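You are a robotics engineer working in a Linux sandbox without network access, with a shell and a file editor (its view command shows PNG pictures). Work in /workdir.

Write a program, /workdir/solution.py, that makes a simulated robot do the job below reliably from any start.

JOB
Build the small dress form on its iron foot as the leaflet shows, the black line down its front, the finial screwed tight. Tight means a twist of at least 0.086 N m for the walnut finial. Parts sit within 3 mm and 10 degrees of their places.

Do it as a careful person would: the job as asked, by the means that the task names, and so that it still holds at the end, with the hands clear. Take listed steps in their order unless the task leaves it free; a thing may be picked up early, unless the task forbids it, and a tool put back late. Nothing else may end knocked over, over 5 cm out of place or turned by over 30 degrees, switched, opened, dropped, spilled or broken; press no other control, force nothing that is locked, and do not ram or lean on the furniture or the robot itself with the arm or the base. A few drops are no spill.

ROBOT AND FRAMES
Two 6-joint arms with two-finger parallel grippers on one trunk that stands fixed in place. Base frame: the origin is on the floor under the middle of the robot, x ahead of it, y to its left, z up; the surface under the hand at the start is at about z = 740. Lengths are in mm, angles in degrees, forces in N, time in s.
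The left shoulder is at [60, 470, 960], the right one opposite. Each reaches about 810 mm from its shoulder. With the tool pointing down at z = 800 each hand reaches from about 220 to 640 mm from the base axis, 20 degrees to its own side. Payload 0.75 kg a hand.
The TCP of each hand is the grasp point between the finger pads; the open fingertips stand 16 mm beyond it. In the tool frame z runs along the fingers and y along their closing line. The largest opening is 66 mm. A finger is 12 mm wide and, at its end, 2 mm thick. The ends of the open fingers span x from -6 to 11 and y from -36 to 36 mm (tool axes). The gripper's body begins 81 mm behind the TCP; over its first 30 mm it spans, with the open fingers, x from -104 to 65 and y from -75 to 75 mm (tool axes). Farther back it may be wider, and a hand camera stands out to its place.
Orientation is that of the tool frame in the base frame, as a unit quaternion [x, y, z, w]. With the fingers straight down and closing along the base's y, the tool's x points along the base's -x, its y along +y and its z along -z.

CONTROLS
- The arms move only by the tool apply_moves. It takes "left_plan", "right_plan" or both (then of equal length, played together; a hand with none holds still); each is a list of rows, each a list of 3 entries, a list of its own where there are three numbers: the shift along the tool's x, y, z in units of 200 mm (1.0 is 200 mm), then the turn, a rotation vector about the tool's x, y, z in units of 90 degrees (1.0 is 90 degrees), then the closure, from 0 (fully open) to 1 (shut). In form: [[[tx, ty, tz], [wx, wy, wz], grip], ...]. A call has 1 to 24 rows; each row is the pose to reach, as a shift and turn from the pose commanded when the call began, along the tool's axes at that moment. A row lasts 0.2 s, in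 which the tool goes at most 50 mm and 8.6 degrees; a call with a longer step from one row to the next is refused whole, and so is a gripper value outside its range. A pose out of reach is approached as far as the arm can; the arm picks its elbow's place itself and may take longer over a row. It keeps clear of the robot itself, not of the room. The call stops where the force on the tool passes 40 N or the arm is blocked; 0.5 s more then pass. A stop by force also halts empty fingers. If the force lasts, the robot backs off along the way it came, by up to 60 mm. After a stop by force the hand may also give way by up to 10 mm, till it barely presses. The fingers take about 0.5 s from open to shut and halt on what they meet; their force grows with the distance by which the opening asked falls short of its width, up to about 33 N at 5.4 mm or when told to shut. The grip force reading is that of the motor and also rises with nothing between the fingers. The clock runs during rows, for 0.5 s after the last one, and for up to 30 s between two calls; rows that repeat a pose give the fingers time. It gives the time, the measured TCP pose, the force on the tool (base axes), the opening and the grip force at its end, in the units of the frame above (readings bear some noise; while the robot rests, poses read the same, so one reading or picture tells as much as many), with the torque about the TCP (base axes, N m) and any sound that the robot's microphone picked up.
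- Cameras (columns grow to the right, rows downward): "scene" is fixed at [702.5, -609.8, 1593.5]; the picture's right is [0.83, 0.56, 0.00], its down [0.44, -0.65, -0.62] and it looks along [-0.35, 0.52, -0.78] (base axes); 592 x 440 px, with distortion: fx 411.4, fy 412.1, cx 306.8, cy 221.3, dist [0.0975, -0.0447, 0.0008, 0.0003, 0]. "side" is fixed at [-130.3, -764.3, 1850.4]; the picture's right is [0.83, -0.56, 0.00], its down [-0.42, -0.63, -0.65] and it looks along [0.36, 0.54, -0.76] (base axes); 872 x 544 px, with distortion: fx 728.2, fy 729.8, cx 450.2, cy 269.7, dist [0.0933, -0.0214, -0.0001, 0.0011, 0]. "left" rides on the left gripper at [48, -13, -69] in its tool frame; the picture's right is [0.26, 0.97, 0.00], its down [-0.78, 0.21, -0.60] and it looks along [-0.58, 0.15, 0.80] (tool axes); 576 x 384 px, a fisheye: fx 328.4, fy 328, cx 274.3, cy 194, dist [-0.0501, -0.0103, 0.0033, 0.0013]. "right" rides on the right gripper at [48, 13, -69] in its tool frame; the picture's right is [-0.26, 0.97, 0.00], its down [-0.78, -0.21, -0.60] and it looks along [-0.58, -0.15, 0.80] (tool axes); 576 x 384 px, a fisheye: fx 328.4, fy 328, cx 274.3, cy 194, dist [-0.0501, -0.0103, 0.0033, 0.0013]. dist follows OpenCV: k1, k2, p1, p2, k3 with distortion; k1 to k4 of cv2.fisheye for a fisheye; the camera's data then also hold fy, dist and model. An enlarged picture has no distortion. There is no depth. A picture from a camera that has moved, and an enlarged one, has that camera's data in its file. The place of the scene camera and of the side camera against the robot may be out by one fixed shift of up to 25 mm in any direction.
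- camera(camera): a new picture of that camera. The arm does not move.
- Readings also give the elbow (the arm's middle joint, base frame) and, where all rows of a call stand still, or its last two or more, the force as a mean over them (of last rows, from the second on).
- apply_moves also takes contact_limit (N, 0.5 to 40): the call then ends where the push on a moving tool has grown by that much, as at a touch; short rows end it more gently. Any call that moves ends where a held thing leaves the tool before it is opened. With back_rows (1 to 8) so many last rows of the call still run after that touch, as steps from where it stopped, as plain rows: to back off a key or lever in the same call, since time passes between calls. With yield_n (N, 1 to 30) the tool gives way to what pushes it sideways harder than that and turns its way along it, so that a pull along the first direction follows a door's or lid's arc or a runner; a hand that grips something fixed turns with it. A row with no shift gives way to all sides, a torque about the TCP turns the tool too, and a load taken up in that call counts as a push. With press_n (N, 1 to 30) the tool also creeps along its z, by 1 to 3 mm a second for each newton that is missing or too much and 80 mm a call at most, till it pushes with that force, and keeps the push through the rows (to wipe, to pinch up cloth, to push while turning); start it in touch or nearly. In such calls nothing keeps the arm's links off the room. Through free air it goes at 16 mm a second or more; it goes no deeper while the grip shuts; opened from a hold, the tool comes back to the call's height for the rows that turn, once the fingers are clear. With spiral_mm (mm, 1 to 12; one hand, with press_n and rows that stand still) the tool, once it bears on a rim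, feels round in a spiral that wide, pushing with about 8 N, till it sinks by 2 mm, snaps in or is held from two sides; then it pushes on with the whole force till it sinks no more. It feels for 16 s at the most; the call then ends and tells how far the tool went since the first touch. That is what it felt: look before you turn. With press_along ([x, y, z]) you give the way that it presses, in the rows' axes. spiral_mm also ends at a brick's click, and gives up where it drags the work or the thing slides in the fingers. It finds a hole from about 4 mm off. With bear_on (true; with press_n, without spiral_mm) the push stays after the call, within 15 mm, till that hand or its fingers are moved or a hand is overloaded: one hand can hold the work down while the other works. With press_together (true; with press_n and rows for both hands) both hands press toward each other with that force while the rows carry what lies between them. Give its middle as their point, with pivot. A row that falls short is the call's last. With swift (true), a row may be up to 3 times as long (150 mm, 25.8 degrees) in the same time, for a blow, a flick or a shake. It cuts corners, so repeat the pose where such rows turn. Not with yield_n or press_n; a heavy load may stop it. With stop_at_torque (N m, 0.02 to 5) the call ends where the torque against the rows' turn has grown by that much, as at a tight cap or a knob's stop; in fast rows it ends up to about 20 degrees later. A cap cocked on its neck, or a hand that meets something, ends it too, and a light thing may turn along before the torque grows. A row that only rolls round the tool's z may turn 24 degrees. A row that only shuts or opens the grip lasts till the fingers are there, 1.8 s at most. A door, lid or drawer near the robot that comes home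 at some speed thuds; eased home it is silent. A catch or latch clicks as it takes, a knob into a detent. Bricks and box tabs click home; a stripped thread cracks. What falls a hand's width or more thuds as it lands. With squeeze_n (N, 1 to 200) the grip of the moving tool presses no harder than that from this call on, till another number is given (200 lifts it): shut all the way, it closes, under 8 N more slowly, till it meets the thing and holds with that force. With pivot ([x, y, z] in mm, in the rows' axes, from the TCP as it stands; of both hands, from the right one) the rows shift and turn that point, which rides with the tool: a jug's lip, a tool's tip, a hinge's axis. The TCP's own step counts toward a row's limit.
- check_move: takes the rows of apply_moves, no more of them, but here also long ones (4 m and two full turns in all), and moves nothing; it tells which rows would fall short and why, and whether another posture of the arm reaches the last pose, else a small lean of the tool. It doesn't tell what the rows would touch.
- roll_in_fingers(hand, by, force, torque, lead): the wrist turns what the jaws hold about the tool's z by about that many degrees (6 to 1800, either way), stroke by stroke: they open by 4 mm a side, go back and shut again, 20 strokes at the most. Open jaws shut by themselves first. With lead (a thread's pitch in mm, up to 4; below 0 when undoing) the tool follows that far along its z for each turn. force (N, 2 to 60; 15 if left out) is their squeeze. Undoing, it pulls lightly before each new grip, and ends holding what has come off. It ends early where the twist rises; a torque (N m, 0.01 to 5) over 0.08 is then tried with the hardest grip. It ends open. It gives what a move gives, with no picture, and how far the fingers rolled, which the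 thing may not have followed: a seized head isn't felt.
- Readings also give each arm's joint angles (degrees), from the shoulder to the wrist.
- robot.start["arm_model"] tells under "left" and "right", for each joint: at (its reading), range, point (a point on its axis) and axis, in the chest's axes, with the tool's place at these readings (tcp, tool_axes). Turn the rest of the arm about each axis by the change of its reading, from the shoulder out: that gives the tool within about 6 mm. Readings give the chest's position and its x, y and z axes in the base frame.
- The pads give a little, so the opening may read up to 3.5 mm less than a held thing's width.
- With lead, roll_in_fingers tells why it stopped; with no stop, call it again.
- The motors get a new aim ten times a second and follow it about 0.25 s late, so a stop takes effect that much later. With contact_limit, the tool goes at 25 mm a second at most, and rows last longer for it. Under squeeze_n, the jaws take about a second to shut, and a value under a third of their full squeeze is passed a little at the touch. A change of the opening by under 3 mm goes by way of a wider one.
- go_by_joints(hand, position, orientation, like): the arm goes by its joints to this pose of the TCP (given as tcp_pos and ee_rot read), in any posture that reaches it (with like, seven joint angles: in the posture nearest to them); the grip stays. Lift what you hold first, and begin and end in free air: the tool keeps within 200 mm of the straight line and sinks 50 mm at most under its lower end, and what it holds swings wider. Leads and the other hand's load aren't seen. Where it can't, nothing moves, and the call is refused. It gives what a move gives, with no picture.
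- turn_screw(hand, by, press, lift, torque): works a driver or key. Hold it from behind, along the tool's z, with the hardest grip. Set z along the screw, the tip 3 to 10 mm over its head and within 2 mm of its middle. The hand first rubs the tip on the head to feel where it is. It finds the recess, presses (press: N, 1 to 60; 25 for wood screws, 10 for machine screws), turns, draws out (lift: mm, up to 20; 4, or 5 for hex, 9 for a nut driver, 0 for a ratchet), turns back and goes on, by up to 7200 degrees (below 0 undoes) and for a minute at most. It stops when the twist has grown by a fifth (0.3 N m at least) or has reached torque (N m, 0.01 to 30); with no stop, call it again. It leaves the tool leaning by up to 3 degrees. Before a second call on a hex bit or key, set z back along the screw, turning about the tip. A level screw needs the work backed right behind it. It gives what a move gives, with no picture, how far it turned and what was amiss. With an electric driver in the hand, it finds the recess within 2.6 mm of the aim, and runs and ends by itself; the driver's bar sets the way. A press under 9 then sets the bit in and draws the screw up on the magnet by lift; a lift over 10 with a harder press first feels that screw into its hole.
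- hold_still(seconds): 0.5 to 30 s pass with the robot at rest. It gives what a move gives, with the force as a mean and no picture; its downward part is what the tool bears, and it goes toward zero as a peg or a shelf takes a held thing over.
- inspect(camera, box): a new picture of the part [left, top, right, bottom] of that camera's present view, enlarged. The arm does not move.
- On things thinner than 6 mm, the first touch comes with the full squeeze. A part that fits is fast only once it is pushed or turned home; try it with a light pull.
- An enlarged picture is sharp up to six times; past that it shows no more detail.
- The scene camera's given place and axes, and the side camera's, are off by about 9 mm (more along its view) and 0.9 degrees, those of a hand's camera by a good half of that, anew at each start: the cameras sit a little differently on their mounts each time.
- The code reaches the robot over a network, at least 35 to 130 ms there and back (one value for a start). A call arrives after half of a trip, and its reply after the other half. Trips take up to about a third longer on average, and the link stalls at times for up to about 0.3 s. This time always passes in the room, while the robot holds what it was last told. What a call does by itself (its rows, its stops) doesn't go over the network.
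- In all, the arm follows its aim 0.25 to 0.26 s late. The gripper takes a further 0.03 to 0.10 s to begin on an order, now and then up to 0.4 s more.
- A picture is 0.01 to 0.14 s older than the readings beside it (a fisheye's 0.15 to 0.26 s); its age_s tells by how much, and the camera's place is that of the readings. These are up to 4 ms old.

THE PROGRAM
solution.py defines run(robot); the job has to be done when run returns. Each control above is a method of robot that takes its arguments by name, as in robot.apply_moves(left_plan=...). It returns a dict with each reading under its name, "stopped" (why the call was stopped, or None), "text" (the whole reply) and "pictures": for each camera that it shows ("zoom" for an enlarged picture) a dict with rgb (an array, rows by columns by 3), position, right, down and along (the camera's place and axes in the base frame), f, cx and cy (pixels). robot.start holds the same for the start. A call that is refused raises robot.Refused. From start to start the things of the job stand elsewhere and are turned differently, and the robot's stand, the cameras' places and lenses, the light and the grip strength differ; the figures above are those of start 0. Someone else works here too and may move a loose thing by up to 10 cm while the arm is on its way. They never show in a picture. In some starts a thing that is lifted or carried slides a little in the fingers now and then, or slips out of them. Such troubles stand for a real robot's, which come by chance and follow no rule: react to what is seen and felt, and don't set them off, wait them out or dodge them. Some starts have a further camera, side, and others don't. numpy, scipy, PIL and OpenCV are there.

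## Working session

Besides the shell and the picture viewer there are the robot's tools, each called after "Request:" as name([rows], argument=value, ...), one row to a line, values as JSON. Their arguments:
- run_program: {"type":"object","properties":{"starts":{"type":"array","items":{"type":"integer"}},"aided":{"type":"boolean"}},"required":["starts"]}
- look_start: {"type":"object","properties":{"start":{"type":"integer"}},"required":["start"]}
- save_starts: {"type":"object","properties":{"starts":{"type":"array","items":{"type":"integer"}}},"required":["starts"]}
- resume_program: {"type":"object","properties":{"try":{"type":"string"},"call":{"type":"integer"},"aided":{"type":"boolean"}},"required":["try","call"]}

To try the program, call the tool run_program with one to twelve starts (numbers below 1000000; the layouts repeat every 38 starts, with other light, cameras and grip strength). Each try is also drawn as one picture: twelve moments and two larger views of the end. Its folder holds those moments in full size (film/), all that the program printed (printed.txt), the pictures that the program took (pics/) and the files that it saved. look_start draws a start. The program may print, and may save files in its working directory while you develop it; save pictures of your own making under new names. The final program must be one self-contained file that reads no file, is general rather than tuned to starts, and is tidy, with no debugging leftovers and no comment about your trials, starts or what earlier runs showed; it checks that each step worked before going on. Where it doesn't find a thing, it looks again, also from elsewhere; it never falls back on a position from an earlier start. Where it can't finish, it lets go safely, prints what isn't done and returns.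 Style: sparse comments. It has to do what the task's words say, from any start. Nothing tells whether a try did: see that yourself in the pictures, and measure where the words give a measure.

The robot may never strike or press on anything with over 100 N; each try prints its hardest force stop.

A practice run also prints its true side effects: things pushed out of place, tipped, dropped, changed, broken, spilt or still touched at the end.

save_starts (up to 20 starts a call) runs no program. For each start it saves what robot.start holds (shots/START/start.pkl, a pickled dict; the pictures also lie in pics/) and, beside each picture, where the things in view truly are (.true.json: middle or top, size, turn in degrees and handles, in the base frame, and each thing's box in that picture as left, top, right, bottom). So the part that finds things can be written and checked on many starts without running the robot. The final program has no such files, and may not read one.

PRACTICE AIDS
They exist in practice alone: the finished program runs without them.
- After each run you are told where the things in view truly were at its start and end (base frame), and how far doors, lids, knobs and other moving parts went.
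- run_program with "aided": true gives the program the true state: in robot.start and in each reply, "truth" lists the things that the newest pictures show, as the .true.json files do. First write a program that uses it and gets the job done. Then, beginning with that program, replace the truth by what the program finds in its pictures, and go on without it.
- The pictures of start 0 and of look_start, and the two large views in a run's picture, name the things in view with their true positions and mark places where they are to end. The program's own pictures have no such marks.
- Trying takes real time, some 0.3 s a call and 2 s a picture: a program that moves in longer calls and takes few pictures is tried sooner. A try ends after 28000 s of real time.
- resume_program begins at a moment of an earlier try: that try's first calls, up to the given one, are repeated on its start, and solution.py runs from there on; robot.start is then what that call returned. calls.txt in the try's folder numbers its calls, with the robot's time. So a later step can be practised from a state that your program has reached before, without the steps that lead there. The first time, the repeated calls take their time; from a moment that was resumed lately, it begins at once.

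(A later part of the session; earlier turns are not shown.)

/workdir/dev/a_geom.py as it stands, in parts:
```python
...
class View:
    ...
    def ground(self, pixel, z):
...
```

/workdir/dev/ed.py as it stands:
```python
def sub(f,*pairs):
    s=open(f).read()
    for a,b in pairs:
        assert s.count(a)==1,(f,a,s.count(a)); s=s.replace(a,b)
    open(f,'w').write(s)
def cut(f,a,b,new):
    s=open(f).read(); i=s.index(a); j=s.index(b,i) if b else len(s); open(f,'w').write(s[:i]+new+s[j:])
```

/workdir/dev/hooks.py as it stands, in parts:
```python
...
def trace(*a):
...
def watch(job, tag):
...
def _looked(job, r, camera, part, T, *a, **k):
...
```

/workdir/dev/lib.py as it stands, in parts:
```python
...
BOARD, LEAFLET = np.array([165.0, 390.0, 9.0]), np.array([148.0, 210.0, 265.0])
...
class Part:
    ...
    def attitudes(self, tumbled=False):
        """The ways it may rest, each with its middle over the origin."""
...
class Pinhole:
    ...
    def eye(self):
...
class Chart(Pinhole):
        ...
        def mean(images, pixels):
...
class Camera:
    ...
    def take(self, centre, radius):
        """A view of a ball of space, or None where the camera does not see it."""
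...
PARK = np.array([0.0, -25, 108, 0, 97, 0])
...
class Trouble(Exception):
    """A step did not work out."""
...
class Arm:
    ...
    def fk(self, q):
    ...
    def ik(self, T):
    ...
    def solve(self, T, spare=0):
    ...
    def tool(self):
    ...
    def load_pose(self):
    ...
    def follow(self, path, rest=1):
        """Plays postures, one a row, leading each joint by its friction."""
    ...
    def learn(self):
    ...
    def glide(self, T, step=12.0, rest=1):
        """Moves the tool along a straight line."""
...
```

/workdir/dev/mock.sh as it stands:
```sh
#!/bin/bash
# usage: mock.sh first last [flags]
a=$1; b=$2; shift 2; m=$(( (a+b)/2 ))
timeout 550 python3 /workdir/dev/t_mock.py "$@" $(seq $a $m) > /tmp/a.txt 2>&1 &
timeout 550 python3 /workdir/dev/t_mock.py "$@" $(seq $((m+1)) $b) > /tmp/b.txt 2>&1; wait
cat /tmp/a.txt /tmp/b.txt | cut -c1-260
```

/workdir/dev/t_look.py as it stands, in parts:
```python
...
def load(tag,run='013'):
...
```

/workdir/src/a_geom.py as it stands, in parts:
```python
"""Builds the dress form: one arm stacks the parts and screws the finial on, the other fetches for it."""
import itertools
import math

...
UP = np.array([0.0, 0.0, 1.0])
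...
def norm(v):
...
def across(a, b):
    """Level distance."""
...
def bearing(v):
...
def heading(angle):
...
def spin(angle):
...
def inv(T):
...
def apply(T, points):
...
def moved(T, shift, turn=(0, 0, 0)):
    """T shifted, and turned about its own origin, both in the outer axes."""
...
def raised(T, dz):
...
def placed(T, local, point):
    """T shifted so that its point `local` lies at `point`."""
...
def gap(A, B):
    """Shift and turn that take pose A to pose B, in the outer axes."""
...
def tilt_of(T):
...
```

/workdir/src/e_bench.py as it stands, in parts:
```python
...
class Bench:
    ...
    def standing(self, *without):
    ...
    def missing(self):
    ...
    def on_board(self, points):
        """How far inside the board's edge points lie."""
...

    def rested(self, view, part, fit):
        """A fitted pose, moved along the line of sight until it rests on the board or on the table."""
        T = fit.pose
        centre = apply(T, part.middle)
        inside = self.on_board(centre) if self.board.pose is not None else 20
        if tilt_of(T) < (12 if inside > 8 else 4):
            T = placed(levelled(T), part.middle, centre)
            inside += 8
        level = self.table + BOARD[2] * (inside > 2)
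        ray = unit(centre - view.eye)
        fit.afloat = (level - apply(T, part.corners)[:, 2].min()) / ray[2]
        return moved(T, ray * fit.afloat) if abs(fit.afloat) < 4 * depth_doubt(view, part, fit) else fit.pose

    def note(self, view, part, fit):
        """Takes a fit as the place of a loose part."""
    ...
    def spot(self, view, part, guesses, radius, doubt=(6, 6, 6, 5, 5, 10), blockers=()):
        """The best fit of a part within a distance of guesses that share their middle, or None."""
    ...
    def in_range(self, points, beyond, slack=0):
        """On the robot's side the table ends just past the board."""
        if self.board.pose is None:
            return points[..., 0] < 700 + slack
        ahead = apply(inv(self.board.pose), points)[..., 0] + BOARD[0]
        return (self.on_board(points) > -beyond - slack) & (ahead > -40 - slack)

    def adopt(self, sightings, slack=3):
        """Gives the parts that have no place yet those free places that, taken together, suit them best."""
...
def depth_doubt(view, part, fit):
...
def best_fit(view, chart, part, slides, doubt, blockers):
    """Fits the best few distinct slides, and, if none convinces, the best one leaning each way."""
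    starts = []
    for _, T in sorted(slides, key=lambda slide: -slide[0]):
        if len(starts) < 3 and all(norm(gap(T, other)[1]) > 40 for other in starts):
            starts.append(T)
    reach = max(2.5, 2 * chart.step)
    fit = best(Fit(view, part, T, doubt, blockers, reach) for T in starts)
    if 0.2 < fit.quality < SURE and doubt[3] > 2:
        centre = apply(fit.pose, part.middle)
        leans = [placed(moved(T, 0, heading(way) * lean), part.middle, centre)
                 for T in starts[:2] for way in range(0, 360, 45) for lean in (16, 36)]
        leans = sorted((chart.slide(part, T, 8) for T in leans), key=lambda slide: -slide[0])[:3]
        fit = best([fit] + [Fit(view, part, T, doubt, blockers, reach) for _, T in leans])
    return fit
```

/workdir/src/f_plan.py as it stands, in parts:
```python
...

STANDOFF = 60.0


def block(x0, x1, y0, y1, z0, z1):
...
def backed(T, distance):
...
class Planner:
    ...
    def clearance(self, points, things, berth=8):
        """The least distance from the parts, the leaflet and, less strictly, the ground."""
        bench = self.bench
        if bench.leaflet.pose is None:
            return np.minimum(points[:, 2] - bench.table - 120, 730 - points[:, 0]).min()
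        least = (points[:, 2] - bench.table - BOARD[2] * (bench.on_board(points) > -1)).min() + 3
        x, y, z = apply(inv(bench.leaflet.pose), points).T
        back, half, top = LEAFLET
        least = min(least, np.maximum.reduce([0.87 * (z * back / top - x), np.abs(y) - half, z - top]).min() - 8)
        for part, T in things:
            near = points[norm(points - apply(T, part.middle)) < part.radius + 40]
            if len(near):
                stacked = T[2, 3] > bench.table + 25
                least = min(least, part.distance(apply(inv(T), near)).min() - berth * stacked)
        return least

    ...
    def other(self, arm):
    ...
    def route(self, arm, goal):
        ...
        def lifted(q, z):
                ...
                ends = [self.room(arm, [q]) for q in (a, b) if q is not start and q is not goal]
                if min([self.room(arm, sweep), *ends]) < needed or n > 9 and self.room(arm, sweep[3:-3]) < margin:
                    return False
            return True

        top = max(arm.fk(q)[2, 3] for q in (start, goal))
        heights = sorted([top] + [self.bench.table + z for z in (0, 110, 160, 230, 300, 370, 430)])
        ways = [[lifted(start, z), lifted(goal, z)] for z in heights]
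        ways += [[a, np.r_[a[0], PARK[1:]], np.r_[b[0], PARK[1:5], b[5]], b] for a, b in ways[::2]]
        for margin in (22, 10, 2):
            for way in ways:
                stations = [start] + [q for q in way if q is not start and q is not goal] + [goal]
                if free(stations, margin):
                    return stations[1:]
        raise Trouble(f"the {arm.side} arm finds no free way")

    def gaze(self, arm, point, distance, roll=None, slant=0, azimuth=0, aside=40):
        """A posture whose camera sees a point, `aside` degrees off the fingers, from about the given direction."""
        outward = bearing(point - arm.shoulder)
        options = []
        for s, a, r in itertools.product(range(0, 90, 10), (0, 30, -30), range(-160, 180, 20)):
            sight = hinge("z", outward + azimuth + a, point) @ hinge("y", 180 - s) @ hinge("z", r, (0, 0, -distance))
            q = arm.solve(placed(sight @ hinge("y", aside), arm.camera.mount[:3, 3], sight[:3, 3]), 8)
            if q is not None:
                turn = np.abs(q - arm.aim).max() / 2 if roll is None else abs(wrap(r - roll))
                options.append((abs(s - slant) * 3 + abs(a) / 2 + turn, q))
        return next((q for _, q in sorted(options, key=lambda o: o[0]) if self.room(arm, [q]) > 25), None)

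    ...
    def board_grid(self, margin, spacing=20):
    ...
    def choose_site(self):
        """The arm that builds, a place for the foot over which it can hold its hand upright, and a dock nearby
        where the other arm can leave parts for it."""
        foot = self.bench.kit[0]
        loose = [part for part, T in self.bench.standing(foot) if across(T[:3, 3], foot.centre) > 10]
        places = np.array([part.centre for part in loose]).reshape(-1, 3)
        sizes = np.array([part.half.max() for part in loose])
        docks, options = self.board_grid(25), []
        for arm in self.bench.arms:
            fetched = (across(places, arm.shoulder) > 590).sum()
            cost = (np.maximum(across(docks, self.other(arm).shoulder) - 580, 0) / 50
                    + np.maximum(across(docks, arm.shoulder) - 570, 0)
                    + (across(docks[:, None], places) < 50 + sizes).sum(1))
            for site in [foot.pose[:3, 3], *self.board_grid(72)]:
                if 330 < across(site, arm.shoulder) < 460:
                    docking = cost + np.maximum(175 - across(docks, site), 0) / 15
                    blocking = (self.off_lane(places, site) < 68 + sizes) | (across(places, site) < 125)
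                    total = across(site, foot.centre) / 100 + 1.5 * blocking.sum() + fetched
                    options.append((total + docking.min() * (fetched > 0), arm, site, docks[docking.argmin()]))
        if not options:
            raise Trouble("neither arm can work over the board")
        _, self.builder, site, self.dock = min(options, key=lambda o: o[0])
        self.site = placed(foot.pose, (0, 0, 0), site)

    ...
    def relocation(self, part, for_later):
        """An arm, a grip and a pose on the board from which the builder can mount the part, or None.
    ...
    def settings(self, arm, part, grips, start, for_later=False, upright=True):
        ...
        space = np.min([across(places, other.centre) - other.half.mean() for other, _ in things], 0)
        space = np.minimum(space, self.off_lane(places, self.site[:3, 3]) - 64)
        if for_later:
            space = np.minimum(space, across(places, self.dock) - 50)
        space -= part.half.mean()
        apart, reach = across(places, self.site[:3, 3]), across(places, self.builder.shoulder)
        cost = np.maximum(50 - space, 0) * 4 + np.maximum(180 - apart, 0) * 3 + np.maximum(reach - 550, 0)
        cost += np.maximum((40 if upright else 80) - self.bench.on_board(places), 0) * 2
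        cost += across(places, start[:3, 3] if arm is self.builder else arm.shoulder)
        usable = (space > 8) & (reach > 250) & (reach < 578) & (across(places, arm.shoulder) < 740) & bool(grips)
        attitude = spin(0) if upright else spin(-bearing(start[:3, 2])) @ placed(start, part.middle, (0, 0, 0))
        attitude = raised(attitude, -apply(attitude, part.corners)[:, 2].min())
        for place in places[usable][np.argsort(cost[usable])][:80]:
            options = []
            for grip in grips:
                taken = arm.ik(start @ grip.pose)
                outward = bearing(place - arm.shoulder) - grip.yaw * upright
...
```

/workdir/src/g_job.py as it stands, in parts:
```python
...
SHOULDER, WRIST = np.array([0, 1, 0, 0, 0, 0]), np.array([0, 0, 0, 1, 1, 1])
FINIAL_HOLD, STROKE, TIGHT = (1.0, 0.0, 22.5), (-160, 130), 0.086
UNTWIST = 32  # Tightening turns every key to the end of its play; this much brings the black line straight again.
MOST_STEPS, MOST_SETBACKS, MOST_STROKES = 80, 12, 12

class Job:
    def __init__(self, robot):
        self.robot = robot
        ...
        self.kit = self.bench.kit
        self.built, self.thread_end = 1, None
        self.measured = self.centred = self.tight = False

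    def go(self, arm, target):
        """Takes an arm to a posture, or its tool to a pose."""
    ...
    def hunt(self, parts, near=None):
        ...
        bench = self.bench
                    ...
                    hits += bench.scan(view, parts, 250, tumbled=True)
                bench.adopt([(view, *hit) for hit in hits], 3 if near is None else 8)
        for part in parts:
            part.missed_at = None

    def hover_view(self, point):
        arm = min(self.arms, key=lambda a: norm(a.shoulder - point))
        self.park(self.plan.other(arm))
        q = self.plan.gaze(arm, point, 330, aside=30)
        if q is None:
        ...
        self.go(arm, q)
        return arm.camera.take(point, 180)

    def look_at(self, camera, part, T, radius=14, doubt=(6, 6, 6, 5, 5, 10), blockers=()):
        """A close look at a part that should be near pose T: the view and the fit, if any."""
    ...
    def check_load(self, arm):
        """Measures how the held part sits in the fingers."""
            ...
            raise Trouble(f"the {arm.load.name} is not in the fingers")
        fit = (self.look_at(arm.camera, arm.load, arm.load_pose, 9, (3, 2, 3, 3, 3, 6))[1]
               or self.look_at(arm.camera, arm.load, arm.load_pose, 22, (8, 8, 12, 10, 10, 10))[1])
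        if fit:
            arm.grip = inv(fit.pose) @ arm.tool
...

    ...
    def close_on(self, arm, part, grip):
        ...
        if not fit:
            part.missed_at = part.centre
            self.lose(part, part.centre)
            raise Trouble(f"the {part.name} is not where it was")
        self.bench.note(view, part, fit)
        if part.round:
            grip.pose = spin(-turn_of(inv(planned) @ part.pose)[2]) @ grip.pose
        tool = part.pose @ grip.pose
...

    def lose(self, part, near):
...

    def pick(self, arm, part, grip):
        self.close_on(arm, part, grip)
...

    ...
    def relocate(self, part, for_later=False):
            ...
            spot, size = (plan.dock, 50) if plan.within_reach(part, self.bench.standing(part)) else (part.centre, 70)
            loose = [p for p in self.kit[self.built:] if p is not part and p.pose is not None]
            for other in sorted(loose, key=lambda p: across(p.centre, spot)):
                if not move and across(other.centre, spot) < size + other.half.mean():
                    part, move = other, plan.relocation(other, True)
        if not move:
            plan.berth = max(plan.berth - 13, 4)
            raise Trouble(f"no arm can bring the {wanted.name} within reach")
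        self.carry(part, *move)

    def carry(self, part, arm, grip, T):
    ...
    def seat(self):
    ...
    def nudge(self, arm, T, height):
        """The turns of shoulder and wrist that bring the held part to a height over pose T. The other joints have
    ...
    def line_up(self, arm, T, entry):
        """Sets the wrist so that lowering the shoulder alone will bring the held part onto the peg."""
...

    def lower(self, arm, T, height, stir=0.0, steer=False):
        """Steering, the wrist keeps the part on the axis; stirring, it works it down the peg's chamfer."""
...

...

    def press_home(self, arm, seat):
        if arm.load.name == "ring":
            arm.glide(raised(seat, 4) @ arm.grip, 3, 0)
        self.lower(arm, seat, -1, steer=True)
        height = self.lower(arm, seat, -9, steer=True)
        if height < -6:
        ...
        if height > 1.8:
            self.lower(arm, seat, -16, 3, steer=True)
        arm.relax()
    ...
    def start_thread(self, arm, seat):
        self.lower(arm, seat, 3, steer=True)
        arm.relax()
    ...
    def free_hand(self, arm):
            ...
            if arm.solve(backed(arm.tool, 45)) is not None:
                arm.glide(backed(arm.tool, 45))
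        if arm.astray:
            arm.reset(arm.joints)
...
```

View /workdir/runs/013_start19/film.png

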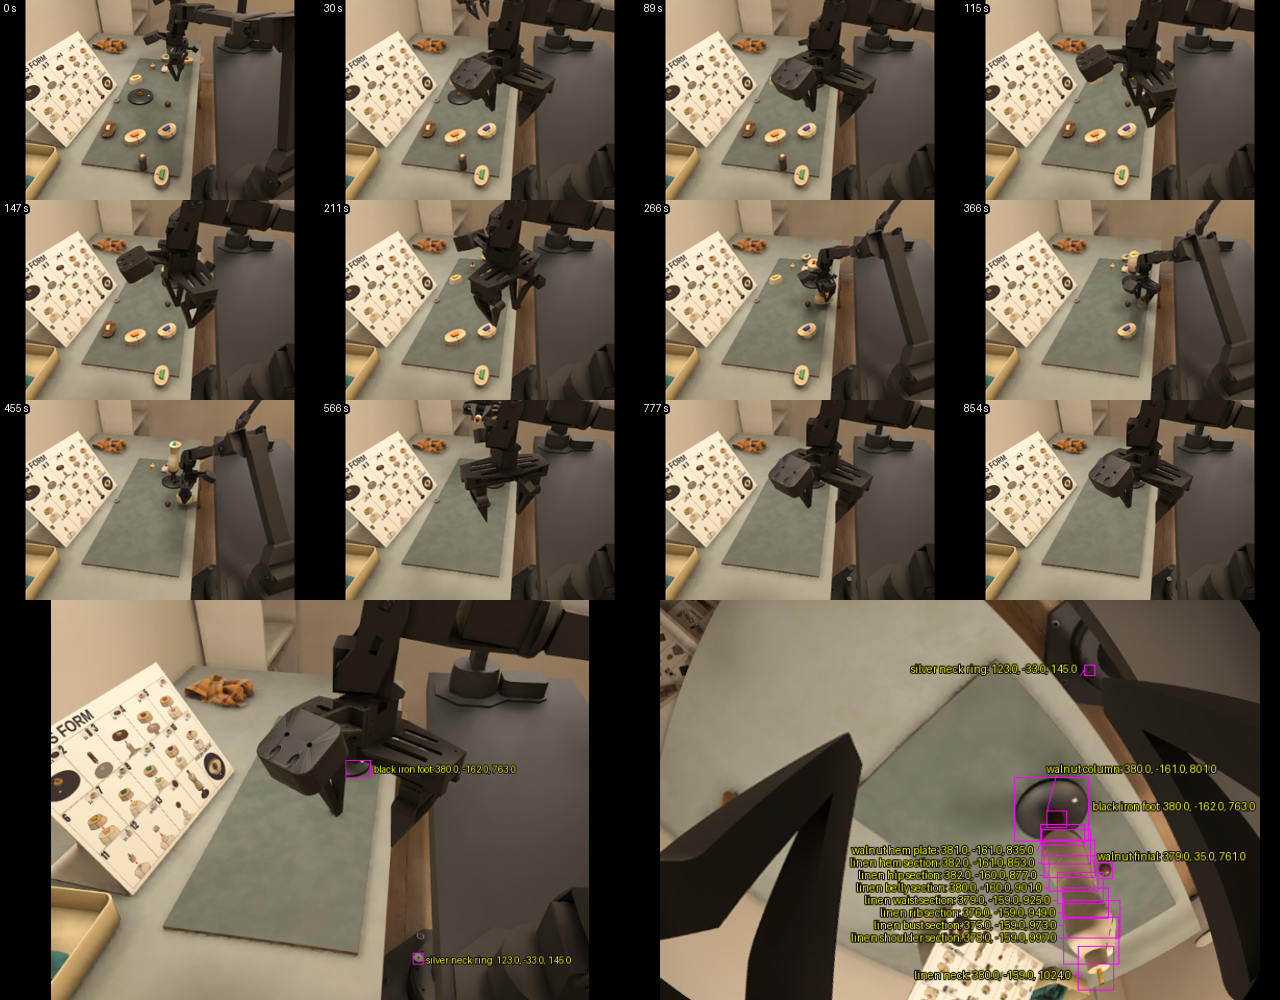

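```bash
cd /workdir && cat > /tmp/e.py <<'E'
import sys; sys.path.insert(0,'/workdir/dev')
from ed import *
sub('src/e_bench.py',('''    def rested(self''','''    def from_brink(self, points):
        """How far points lie from the table's near edge, which is just past the board's."""
        return apply(inv(self.board.pose), points)[..., 0] + BOARD[0] + 25

    def rested(self'''),
('''        return moved(T, ray * fit.afloat) if abs(fit.afloat) < 4 * depth_doubt(view, part, fit) else fit.pose
''','''        doubt = depth_doubt(view, part, fit)
        if abs(fit.afloat) > 4 * doubt + 1:
            return fit.pose
        return moved(T, ray * fit.afloat / (1 + (1.3 / doubt) ** 2))
'''),('''        """On the robot's side the table ends just past the board."""
''',''),('''        ahead = apply(inv(self.board.pose), points)[..., 0] + BOARD[0]
        return (self.on_board(points) > -beyond - slack) & (ahead > -40 - slack)
''','''        return (self.on_board(points) > -beyond - slack) & (self.from_brink(points) > -15 - slack)
'''),('SURE and doubt[3] > 2:','SURE and doubt[3] > 2 and part.name != "finial":'))
sub('src/f_plan.py',('''from the parts, the leaflet and, less strictly, the ground."""''','''from the parts, the leaflet, the robot's own stand and, less strictly, the ground."""'''),
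('''        x, y, z = apply(inv(bench.leaflet.pose), points).T
''','''        least = min(least, (points[:, [0, 2]] - bench.arms[0].shoulder[[0, 2]] - STAND).max(1).min())
        x, y, z = apply(inv(bench.leaflet.pose), points).T
'''),('STANDOFF = 60.0\n','STANDOFF = 60.0\nSTAND = (118, -122)  # How far the upper front edge of the robot\'s stand lies ahead of the shoulders and above them.\n'),
('''        ways += [[a, np.r_[a[0], PARK[1:]], np.r_[b[0], PARK[1:5], b[5]], b] for a, b in ways[::2]]
''','''        detours = [[a, np.r_[a[0], PARK[1:]], np.r_[b[0], PARK[1:5], b[5]], b] for a, b in ways[::2]]
        if arm.load:
            ways += [[lifted(start, z), via, lifted(via, arm.fk(goal)[2, 3]), lifted(goal, z)]
                     for z in self.bench.table + np.array([75, 110, 160]) for via in self.waypoints(arm, goal, z)]
            ways.sort(key=lambda way: self.exposure(arm, [start, *way, goal]))
        ways += detours
'''),('''    def gaze(self''','''    def waypoints(self, arm, goal, z):
        """Postures like the goal, at a height over places of the board that are not far out of the way."""
        start, end, places = arm.tool[:3, 3], arm.fk(goal), self.bench.board_grid(70, 60)
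        detour = across(places, start) + across(places, end[:3, 3]) - across(start, end[:3, 3])
        poses = [placed(spin(bearing(place - arm.shoulder) - goal[0]) @ end, (0, 0, 0), (*place[:2], z))
                 for place in places[detour < 220]]
        return [q for T in poses if (q := arm.solve(T, 5)) is not None]

    def exposure(self, arm, stations):
        """How much harm a slip along the way could do: more from high up, near the table's edge and over parts."""
        poses = [arm.fk(q) for a, b in zip(stations, stations[1:]) for q in np.linspace(a, b, 6)]
        rows = np.array([max(norm(shift) / 40, norm(turn) / 7) for shift, turn in map(gap, poses, poses[1:])])
        points = np.array(poses)[:, :3, 3]
        points = (points[1:] + points[:-1]) / 2
        height = np.maximum(points[:, 2] - self.bench.table - 30, 0)
        harm = 0.05 + height / 700 + np.exp(-np.maximum(self.bench.from_brink(points), 0) / (20 + 0.3 * height))
        for part, _ in self.bench.standing(arm.load):
            harm += 0.15 * (across(points, part.centre) < part.half.mean() + arm.load.half.mean() + 10)
        return rows @ harm

    def gaze(self'''),
('''                    + np.maximum(across(docks, arm.shoulder) - 570, 0)
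''','''                    + np.maximum(across(docks, arm.shoulder) - 570, 0)
                    + np.maximum(130 - self.bench.from_brink(docks), 0) / 35
'''),('''                    total = across(site, foot.centre) / 100 + 1.5 * blocking.sum() + fetched
''','''                    total = (across(site, foot.centre) / 100 + 1.5 * blocking.sum() + fetched
                             + max(180 - self.bench.from_brink(site), 0) / 50)
'''),('''        cost += across(places, start[:3, 3] if''','''        cost += np.maximum(130 - self.bench.from_brink(places), 0) * 3
        cost += across(places, start[:3, 3] if'''))
sub('src/g_job.py',('UNTWIST = 32','UNTWIST = 45'),('80, 12, 12','100, 20, 12'),
('''        self.built, self.thread_end = 1, None
''','''        self.built, self.thread_end, self.made_room = 1, None, set()
'''),
('''                bench.adopt([(view, *hit) for hit in hits], 3 if near is None else 8)
''','''                sought = bench.missing()
                bench.adopt([(view, *hit) for hit in hits], 3 if near is None else 8)
                for part in sought:
                    if part.pose is not None and tilt_of(part.pose) > 0.1:
                        self.examine(part)
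'''),
('''    def hover_view(self, point):
''','''    def examine(self, part):
        """A second, closer look at a part that does not seem to stand plainly on the board."""
        centre = part.centre
        view = self.hover_view(centre, 200, part.radius + 30)
        guesses = [part.pose] + [placed(T, part.middle, centre) for T in part.attitudes(True)]
        fit = self.bench.spot(view, part, guesses, 25, (10, 10, 15, 8, 8, 10))
        trace("examine", _looked(self, (view, fit), view and view.camera, part, part.pose))
        if fit:
            self.bench.note(view, part, fit)
        elif view:
            self.refute(part)

    def hover_view(self, point, distance=330, radius=180):
'''),('gaze(arm, point, 330, aside=30)','gaze(arm, point, distance, aside=30)'),('arm.camera.take(point, 180)','arm.camera.take(point, radius)'),
('''            part.missed_at = part.centre
            self.lose(part, part.centre)
''','''            self.refute(part)
'''),('''    def pick(self''','''    def refute(self, part):
        part.missed_at = part.centre
        self.lose(part, part.centre if part.last_seen is None else part.last_seen)

    def pick(self'''),
('''        fit = (self.look_at(arm.camera, arm.load, arm.load_pose, 9, (3, 2, 3, 3, 3, 6))[1]
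               or self.look_at(arm.camera, arm.load, arm.load_pose, 22, (8, 8, 12, 10, 10, 10))[1])
''','''        tilt = 0.1 if arm.load.name == "finial" else 3  # It is too like a ball to show a tilt.
        fit = (self.look_at(arm.camera, arm.load, arm.load_pose, 9, (3, 3, 3, tilt, tilt, 2 * tilt))[1]
               or self.look_at(arm.camera, arm.load, arm.load_pose, 22, [10] * 3 + [3 * tilt] * 3)[1])
'''),
('''        self.bench.note(view, part, fit)
        if part.round:''','''        self.bench.note(view, part, fit)
        trace("afloat", part.name, fit.afloat)
        if part.round:'''),
('''                if not move and across(other.centre, spot) < size + other.half.mean():
                    part, move = other, plan.relocation(other, True)
        if not move:
            plan.berth = max(plan.berth - 13, 4)
''','''                if not move and across(other.centre, spot) < size + other.half.mean():
                    self.made_room.add((wanted, other))
                    part, move = other, plan.relocation(other, True)
        if not move:
            plan.berth = max(plan.berth - 13, 4)
            self.examine(wanted)
'''),('''if p is not part and p.pose is not None]''','''
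                     if p is not part and p.pose is not None and (part, p) not in self.made_room]'''),
('self.kit[self.built:] \n','self.kit[self.built:]\n'),
('''                arm.glide(backed(arm.tool, 45))
''','''                with contextlib.suppress(Trouble):
                    arm.glide(backed(arm.tool, 45))
'''))
sub('src/a_geom.py',('import itertools\n','import contextlib\nimport itertools\n'))
cut('src/g_job.py','    def lower(self','    def press_home','''    def lower(self, arm, T, height, entry=0.0, stir=0.0):
        """Sinks the held part by the shoulder, the wrist aiming it at the axis at the height of entry.
        Stirring works it down the peg's chamfer."""
        turns = self.nudge(arm, T, entry)
        goal = np.where(SHOULDER, arm.joints + self.nudge(arm, T, height), arm.aim)
        goal = np.where(WRIST, arm.joints + turns, goal)
        circles = [goal + WRIST * (self.nudge(arm, moved(T, stir * heading(a), UP * 0.7 * stir * heading(1.5 * a)[1]),
                                              entry) - turns) for a in range(0, 600, 60) if stir]
        arm.follow([*np.linspace(arm.aim, goal, 9 if entry and not stir else 4)[1:], *circles, goal], 0)
        trace("lower", height, stir, *gap(T, arm.load_pose))
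        return arm.load_pose[2, 3] - T[2, 3]

    def see_past_load(self, arm, T):
        """The fit of the top part near pose T, where it shows beside the held one."""
        return self.look_at(arm.camera, self.top, T, 3, (2, 2, 0.3, 0.3, 0.3, 1),
                            [(arm.load.solids[0], arm.load_pose, 1.0)])[1]

    def has_caught(self, arm, seat):
        """Lifts the finial a little: if the thread has taken it, the ring comes along."""
        before = arm.load_pose
        self.lower(arm, seat, before[2, 3] - seat[2, 3] + 5, 8)
        stayed, came = (self.see_past_load(arm, T @ self.top.pose) for T in (np.eye(4), arm.load_pose @ inv(before)))
        return bool(came) and (not stayed or came.quality > stayed.quality + 0.05)

    def engage(self, arm):
        """Feels the held part onto the peg or stud, with so little force that a miss does no harm."""
        part, top = arm.load, self.top
        entry = 10 if part.name == "finial" else top.top - top.height
        on_stud = part.name in ("ring", "finial")
        turn = spin(on_stud * (arm.ik(self.seat() @ arm.grip)[5] - arm.aim[5].clip(-90, 90)))
        self.go(arm, raised(self.seat() @ turn, entry + 24) @ arm.grip)
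        for dx, dy in ((0, 0), (0, 0), (1.5, 0), (-1.5, 0), (0, 1.5), (0, -1.5)):
            arm.glide(raised(self.seat() @ turn, entry + 12) @ arm.grip, 7)
            arm.learn()
            if not self.check_load(arm) or tilt_of(arm.load_pose) > 20:
                raise Trouble(f"the {part.name} has shifted in the fingers")
            if on_stud and (fit := self.see_past_load(arm, top.pose)):
                top.pose = placed(top.pose, UP * top.top, apply(fit.pose, UP * top.top))
            aim = moved(self.seat() @ turn, (dx, dy, 0))
            if arm.solve(aim @ arm.grip) is None:
                raise Trouble(f"the {part.name} cannot be seated as it is held")
            arm.glide(raised(aim, entry + 4) @ arm.grip, 4, 0)
            self.line_up(arm, aim, entry)
            for depth, stir in ((5, 0), (6, 3), (9, 5)):
                if self.lower(arm, aim, entry - depth, entry, stir) < entry - 3:
                    self.check_load(arm)
                    trace("engaged?", *gap(aim, arm.load_pose))
                    if tilt_of(arm.load_pose) > 6:
                        break
                    if arm.load_pose[2, 3] - aim[2, 3] < entry - 2.8:
                        return aim
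            watch(self, "missed")
            if part.name == "finial" and self.has_caught(arm, aim):
                return aim
            arm.glide(raised(arm.tool, 16))
            arm.learn()
        raise Trouble(f"the {part.name} does not go on")

''')
sub('src/g_job.py',('self.lower(arm, seat, -1, steer=True)','self.lower(arm, seat, -1)'),('self.lower(arm, seat, -9, steer=True)','self.lower(arm, seat, -9)'),
('self.lower(arm, seat, -16, 3, steer=True)','self.lower(arm, seat, -16, stir=3)'),('self.lower(arm, seat, 3, steer=True)','self.lower(arm, seat, 3, 5)'))
E
python3 /tmp/e.py; time dev/mock.sh 0 19
```

```text
  ~~~~~~~~~^^
  File "/workdir/dev/lib.py", line 1841, in step
    self.relocate(blocker, for_later=True)
    ~~~~~~~~~~~~~^^^^^^^^^^^^^^^^^^^^^^^^^
  File "/workdir/dev/lib.py", line 1571, in relocate
    self.carry(part, *move)
    ~~~~~~~~~~^^^^^^^^^^^^^
  File "/workdir/dev/lib.py", line 1575, in carry
    self.pick(arm, part, grip)
    ~~~~~~~~~^^^^^^^^^^^^^^^^^
  File "/workdir/dev/lib.py", line 1527, in pick
    self.close_on(arm, part, grip)
    ~~~~~~~~~~~~~^^^^^^^^^^^^^^^^^
  File "/workdir/dev/lib.py", line 1501, in close_on
    trace("afloat", part.name, fit.afloat)
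                               ^^^^^^^^^^
AttributeError: 'types.SimpleNamespace' object has no attribute 'afloat'

0 built 1 False t 3 
Traceback (most recent call last):
  File "/workdir/dev/t_mock.py", line 71, in trial
    try: j.work()
         ~~~~~~^^
  File "/workdir/dev/lib.py", line 1888, in work
    self.step()
    ~~~~~~~~~^^
  File "/workdir/dev/lib.py", line 1843, in step
    self.slide_foot()
    ~~~~~~~~~~~~~~~^^
  File "/workdir/dev/lib.py", line 1582, in slide_foot
    self.close_on(arm, foot, grip)
    ~~~~~~~~~~~~~^^^^^^^^^^^^^^^^^
  File "/workdir/dev/lib.py", line 1501, in close_on
    trace("afloat", part.name, fit.afloat)
                               ^^^^^^^^^^
AttributeError: 'types.SimpleNamespace' object has no attribute 'afloat'

1 built 1 False t 4 
  ~~~~~~~~~^^
  File "/workdir/dev/lib.py", line 1841, in step
    self.relocate(blocker, for_later=True)
    ~~~~~~~~~~~~~^^^^^^^^^^^^^^^^^^^^^^^^^
  File "/workdir/dev/lib.py", line 1571, in relocate
    self.carry(part, *move)
    ~~~~~~~~~~^^^^^^^^^^^^^
  File "/workdir/dev/lib.py", line 1575, in carry
    self.pick(arm, part, grip)
    ~~~~~~~~~^^^^^^^^^^^^^^^^^
  File "/workdir/dev/lib.py", line 1527, in pick
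    self.close_on(arm, part, grip)
    ~~~~~~~~~~~~~^^^^^^^^^^^^^^^^^
  File "/workdir/dev/lib.py", line 1501, in close_on
    trace("afloat", part.name, fit.afloat)
                               ^^^^^^^^^^
AttributeError: 'types.SimpleNamespace' object has no attribute 'afloat'

2 built 1 False t 4 
  ~~~~~~~~~^^
  File "/workdir/dev/lib.py", line 1841, in step
    self.relocate(blocker, for_later=True)
    ~~~~~~~~~~~~~^^^^^^^^^^^^^^^^^^^^^^^^^
  File "/workdir/dev/lib.py", line 1571, in relocate
    self.carry(part, *move)
    ~~~~~~~~~~^^^^^^^^^^^^^
  File "/workdir/dev/lib.py", line 1575, in carry
    self.pick(arm, part, grip)
    ~~~~~~~~~^^^^^^^^^^^^^^^^^
  File "/workdir/dev/lib.py", line 1527, in pick
    self.close_on(arm, part, grip)
    ~~~~~~~~~~~~~^^^^^^^^^^^^^^^^^
  File "/workdir/dev/lib.py", line 1501, in close_on
    trace("afloat", part.name, fit.afloat)
                               ^^^^^^^^^^
AttributeError: 'types.SimpleNamespace' object has no attribute 'afloat'

3 built 1 False t 4 
  ~~~~~~~~~^^
  File "/workdir/dev/lib.py", line 1841, in step
    self.relocate(blocker, for_later=True)
    ~~~~~~~~~~~~~^^^^^^^^^^^^^^^^^^^^^^^^^
  File "/workdir/dev/lib.py", line 1571, in relocate
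    self.carry(part, *move)
    ~~~~~~~~~~^^^^^^^^^^^^^
  File "/workdir/dev/lib.py", line 1575, in carry
    self.pick(arm, part, grip)
    ~~~~~~~~~^^^^^^^^^^^^^^^^^
  File "/workdir/dev/lib.py", line 1527, in pick
    self.close_on(arm, part, grip)
    ~~~~~~~~~~~~~^^^^^^^^^^^^^^^^^
  File "/workdir/dev/lib.py", line 1501, in close_on
    trace("afloat", part.name, fit.afloat)
                               ^^^^^^^^^^
AttributeError: 'types.SimpleNamespace' object has no attribute 'afloat'

4 built 1 False t 4 
  ~~~~~~~~~^^
  File "/workdir/dev/lib.py", line 1841, in step
    self.relocate(blocker, for_later=True)
    ~~~~~~~~~~~~~^^^^^^^^^^^^^^^^^^^^^^^^^
  File "/workdir/dev/lib.py", line 1571, in relocate
    self.carry(part, *move)
    ~~~~~~~~~~^^^^^^^^^^^^^
  File "/workdir/dev/lib.py", line 1575, in carry
    self.pick(arm, part, grip)
    ~~~~~~~~~^^^^^^^^^^^^^^^^^
  File "/workdir/dev/lib.py", line 1527, in pick
    self.close_on(arm, part, grip)
    ~~~~~~~~~~~~~^^^^^^^^^^^^^^^^^
  File "/workdir/dev/lib.py", line 1501, in close_on
    trace("afloat", part.name, fit.afloat)
                               ^^^^^^^^^^
AttributeError: 'types.SimpleNamespace' object has no attribute 'afloat'

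5 built 1 False t 3 
  ~~~~~~~~~^^
  File "/workdir/dev/lib.py", line 1841, in step
    self.relocate(blocker, for_later=True)
    ~~~~~~~~~~~~~^^^^^^^^^^^^^^^^^^^^^^^^^
  File "/workdir/dev/lib.py", line 1571, in relocate
    self.carry(part, *move)
    ~~~~~~~~~~^^^^^^^^^^^^^
  File "/workdir/dev/lib.py", line 1575, in carry
    self.pick(arm, part, grip)
    ~~~~~~~~~^^^^^^^^^^^^^^^^^
  File "/workdir/dev/lib.py", line 1527, in pick
    self.close_on(arm, part, grip)
    ~~~~~~~~~~~~~^^^^^^^^^^^^^^^^^
  File "/workdir/dev/lib.py", line 1501, in close_on
    trace("afloat", part.name, fit.afloat)
                               ^^^^^^^^^^
AttributeError: 'types.SimpleNamespace' object has no attribute 'afloat'

6 built 1 False t 4 
Traceback (most recent call last):
  File "/workdir/dev/t_mock.py", line 71, in trial
    try: j.work()
         ~~~~~~^^
  File "/workdir/dev/lib.py", line 1888, in work
    self.step()
    ~~~~~~~~~^^
  File "/workdir/dev/lib.py", line 1843, in step
    self.slide_foot()
    ~~~~~~~~~~~~~~~^^
  File "/workdir/dev/lib.py", line 1582, in slide_foot
    self.close_on(arm, foot, grip)
    ~~~~~~~~~~~~~^^^^^^^^^^^^^^^^^
  File "/workdir/dev/lib.py", line 1501, in close_on
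    trace("afloat", part.name, fit.afloat)
                               ^^^^^^^^^^
AttributeError: 'types.SimpleNamespace' object has no attribute 'afloat'

7 built 1 False t 4 
  ~~~~~~~~~^^
  File "/workdir/dev/lib.py", line 1841, in step
    self.relocate(blocker, for_later=True)
    ~~~~~~~~~~~~~^^^^^^^^^^^^^^^^^^^^^^^^^
  File "/workdir/dev/lib.py", line 1571, in relocate
    self.carry(part, *move)
    ~~~~~~~~~~^^^^^^^^^^^^^
  File "/workdir/dev/lib.py", line 1575, in carry
    self.pick(arm, part, grip)
    ~~~~~~~~~^^^^^^^^^^^^^^^^^
  File "/workdir/dev/lib.py", line 1527, in pick
    self.close_on(arm, part, grip)
    ~~~~~~~~~~~~~^^^^^^^^^^^^^^^^^
  File "/workdir/dev/lib.py", line 1501, in close_on
    trace("afloat", part.name, fit.afloat)
                               ^^^^^^^^^^
AttributeError: 'types.SimpleNamespace' object has no attribute 'afloat'

8 built 1 False t 4 
  ~~~~~~~~~^^
  File "/workdir/dev/lib.py", line 1841, in step
    self.relocate(blocker, for_later=True)
    ~~~~~~~~~~~~~^^^^^^^^^^^^^^^^^^^^^^^^^
  File "/workdir/dev/lib.py", line 1571, in relocate
    self.carry(part, *move)
    ~~~~~~~~~~^^^^^^^^^^^^^
  File "/workdir/dev/lib.py", line 1575, in carry
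    self.pick(arm, part, grip)
    ~~~~~~~~~^^^^^^^^^^^^^^^^^
  File "/workdir/dev/lib.py", line 1527, in pick
    self.close_on(arm, part, grip)
    ~~~~~~~~~~~~~^^^^^^^^^^^^^^^^^
  File "/workdir/dev/lib.py", line 1501, in close_on
    trace("afloat", part.name, fit.afloat)
                               ^^^^^^^^^^
AttributeError: 'types.SimpleNamespace' object has no attribute 'afloat'

9 built 1 False t 4 
  ~~~~~~~~~^^
  File "/workdir/dev/lib.py", line 1841, in step
    self.relocate(blocker, for_later=True)
    ~~~~~~~~~~~~~^^^^^^^^^^^^^^^^^^^^^^^^^
  File "/workdir/dev/lib.py", line 1571, in relocate
    self.carry(part, *move)
    ~~~~~~~~~~^^^^^^^^^^^^^
  File "/workdir/dev/lib.py", line 1575, in carry
    self.pick(arm, part, grip)
    ~~~~~~~~~^^^^^^^^^^^^^^^^^
  File "/workdir/dev/lib.py", line 1527, in pick
    self.close_on(arm, part, grip)
    ~~~~~~~~~~~~~^^^^^^^^^^^^^^^^^
  File "/workdir/dev/lib.py", line 1501, in close_on
    trace("afloat", part.name, fit.afloat)
                               ^^^^^^^^^^
AttributeError: 'types.SimpleNamespace' object has no attribute 'afloat'

10 built 1 False t 3 
  ~~~~~~~~~^^
  File "/workdir/dev/lib.py", line 1841, in step
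    self.relocate(blocker, for_later=True)
    ~~~~~~~~~~~~~^^^^^^^^^^^^^^^^^^^^^^^^^
  File "/workdir/dev/lib.py", line 1571, in relocate
    self.carry(part, *move)
    ~~~~~~~~~~^^^^^^^^^^^^^
  File "/workdir/dev/lib.py", line 1575, in carry
    self.pick(arm, part, grip)
    ~~~~~~~~~^^^^^^^^^^^^^^^^^
  File "/workdir/dev/lib.py", line 1527, in pick
    self.close_on(arm, part, grip)
    ~~~~~~~~~~~~~^^^^^^^^^^^^^^^^^
  File "/workdir/dev/lib.py", line 1501, in close_on
    trace("afloat", part.name, fit.afloat)
                               ^^^^^^^^^^
AttributeError: 'types.SimpleNamespace' object has no attribute 'afloat'

11 built 1 False t 3 
  ~~~~~~~~~^^
  File "/workdir/dev/lib.py", line 1841, in step
    self.relocate(blocker, for_later=True)
    ~~~~~~~~~~~~~^^^^^^^^^^^^^^^^^^^^^^^^^
  File "/workdir/dev/lib.py", line 1571, in relocate
    self.carry(part, *move)
    ~~~~~~~~~~^^^^^^^^^^^^^
  File "/workdir/dev/lib.py", line 1575, in carry
    self.pick(arm, part, grip)
    ~~~~~~~~~^^^^^^^^^^^^^^^^^
  File "/workdir/dev/lib.py", line 1527, in pick
    self.close_on(arm, part, grip)
    ~~~~~~~~~~~~~^^^^^^^^^^^^^^^^^
  File "/workdir/dev/lib.py", line 1501, in close_on
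    trace("afloat", part.name, fit.afloat)
                               ^^^^^^^^^^
AttributeError: 'types.SimpleNamespace' object has no attribute 'afloat'

12 built 1 False t 3 
  ~~~~~~~~~^^
  File "/workdir/dev/lib.py", line 1841, in step
    self.relocate(blocker, for_later=True)
    ~~~~~~~~~~~~~^^^^^^^^^^^^^^^^^^^^^^^^^
  File "/workdir/dev/lib.py", line 1571, in relocate
    self.carry(part, *move)
    ~~~~~~~~~~^^^^^^^^^^^^^
  File "/workdir/dev/lib.py", line 1575, in carry
    self.pick(arm, part, grip)
    ~~~~~~~~~^^^^^^^^^^^^^^^^^
  File "/workdir/dev/lib.py", line 1527, in pick
    self.close_on(arm, part, grip)
    ~~~~~~~~~~~~~^^^^^^^^^^^^^^^^^
  File "/workdir/dev/lib.py", line 1501, in close_on
    trace("afloat", part.name, fit.afloat)
                               ^^^^^^^^^^
AttributeError: 'types.SimpleNamespace' object has no attribute 'afloat'

13 built 1 False t 3 
  ~~~~~~~~~^^
  File "/workdir/dev/lib.py", line 1841, in step
    self.relocate(blocker, for_later=True)
    ~~~~~~~~~~~~~^^^^^^^^^^^^^^^^^^^^^^^^^
  File "/workdir/dev/lib.py", line 1571, in relocate
    self.carry(part, *move)
    ~~~~~~~~~~^^^^^^^^^^^^^
  File "/workdir/dev/lib.py", line 1575, in carry
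    self.pick(arm, part, grip)
    ~~~~~~~~~^^^^^^^^^^^^^^^^^
  File "/workdir/dev/lib.py", line 1527, in pick
    self.close_on(arm, part, grip)
    ~~~~~~~~~~~~~^^^^^^^^^^^^^^^^^
  File "/workdir/dev/lib.py", line 1501, in close_on
    trace("afloat", part.name, fit.afloat)
                               ^^^^^^^^^^
AttributeError: 'types.SimpleNamespace' object has no attribute 'afloat'

14 built 1 False t 4 
  ~~~~~~~~~^^
  File "/workdir/dev/lib.py", line 1841, in step
    self.relocate(blocker, for_later=True)
    ~~~~~~~~~~~~~^^^^^^^^^^^^^^^^^^^^^^^^^
  File "/workdir/dev/lib.py", line 1571, in relocate
    self.carry(part, *move)
    ~~~~~~~~~~^^^^^^^^^^^^^
  File "/workdir/dev/lib.py", line 1575, in carry
    self.pick(arm, part, grip)
    ~~~~~~~~~^^^^^^^^^^^^^^^^^
  File "/workdir/dev/lib.py", line 1527, in pick
    self.close_on(arm, part, grip)
    ~~~~~~~~~~~~~^^^^^^^^^^^^^^^^^
  File "/workdir/dev/lib.py", line 1501, in close_on
    trace("afloat", part.name, fit.afloat)
                               ^^^^^^^^^^
AttributeError: 'types.SimpleNamespace' object has no attribute 'afloat'

15 built 1 False t 3 
  ~~~~~~~~~^^
  File "/workdir/dev/lib.py", line 1841, in step
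    self.relocate(blocker, for_later=True)
    ~~~~~~~~~~~~~^^^^^^^^^^^^^^^^^^^^^^^^^
  File "/workdir/dev/lib.py", line 1571, in relocate
    self.carry(part, *move)
    ~~~~~~~~~~^^^^^^^^^^^^^
  File "/workdir/dev/lib.py", line 1575, in carry
    self.pick(arm, part, grip)
    ~~~~~~~~~^^^^^^^^^^^^^^^^^
  File "/workdir/dev/lib.py", line 1527, in pick
    self.close_on(arm, part, grip)
    ~~~~~~~~~~~~~^^^^^^^^^^^^^^^^^
  File "/workdir/dev/lib.py", line 1501, in close_on
    trace("afloat", part.name, fit.afloat)
                               ^^^^^^^^^^
AttributeError: 'types.SimpleNamespace' object has no attribute 'afloat'

16 built 1 False t 4 
  ~~~~~~~~~^^
  File "/workdir/dev/lib.py", line 1841, in step
    self.relocate(blocker, for_later=True)
    ~~~~~~~~~~~~~^^^^^^^^^^^^^^^^^^^^^^^^^
  File "/workdir/dev/lib.py", line 1571, in relocate
    self.carry(part, *move)
    ~~~~~~~~~~^^^^^^^^^^^^^
  File "/workdir/dev/lib.py", line 1575, in carry
    self.pick(arm, part, grip)
    ~~~~~~~~~^^^^^^^^^^^^^^^^^
  File "/workdir/dev/lib.py", line 1527, in pick
    self.close_on(arm, part, grip)
    ~~~~~~~~~~~~~^^^^^^^^^^^^^^^^^
  File "/workdir/dev/lib.py", line 1501, in close_on
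    trace("afloat", part.name, fit.afloat)
                               ^^^^^^^^^^
AttributeError: 'types.SimpleNamespace' object has no attribute 'afloat'

17 built 1 False t 4 
  ~~~~~~~~~^^
  File "/workdir/dev/lib.py", line 1841, in step
    self.relocate(blocker, for_later=True)
    ~~~~~~~~~~~~~^^^^^^^^^^^^^^^^^^^^^^^^^
  File "/workdir/dev/lib.py", line 1571, in relocate
    self.carry(part, *move)
    ~~~~~~~~~~^^^^^^^^^^^^^
  File "/workdir/dev/lib.py", line 1575, in carry
    self.pick(arm, part, grip)
    ~~~~~~~~~^^^^^^^^^^^^^^^^^
  File "/workdir/dev/lib.py", line 1527, in pick
    self.close_on(arm, part, grip)
    ~~~~~~~~~~~~~^^^^^^^^^^^^^^^^^
  File "/workdir/dev/lib.py", line 1501, in close_on
    trace("afloat", part.name, fit.afloat)
                               ^^^^^^^^^^
AttributeError: 'types.SimpleNamespace' object has no attribute 'afloat'

18 built 1 False t 3 
  ~~~~~~~~~^^
  File "/workdir/dev/lib.py", line 1841, in step
    self.relocate(blocker, for_later=True)
    ~~~~~~~~~~~~~^^^^^^^^^^^^^^^^^^^^^^^^^
  File "/workdir/dev/lib.py", line 1571, in relocate
    self.carry(part, *move)
    ~~~~~~~~~~^^^^^^^^^^^^^
  File "/workdir/dev/lib.py", line 1575, in carry
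    self.pick(arm, part, grip)
    ~~~~~~~~~^^^^^^^^^^^^^^^^^
  File "/workdir/dev/lib.py", line 1527, in pick
    self.close_on(arm, part, grip)
    ~~~~~~~~~~~~~^^^^^^^^^^^^^^^^^
  File "/workdir/dev/lib.py", line 1501, in close_on
    trace("afloat", part.name, fit.afloat)
                               ^^^^^^^^^^
AttributeError: 'types.SimpleNamespace' object has no attribute 'afloat'

19 built 1 False t 3 
real	0m2.516s
user	0m4.220s
sys	0m0.229s
```

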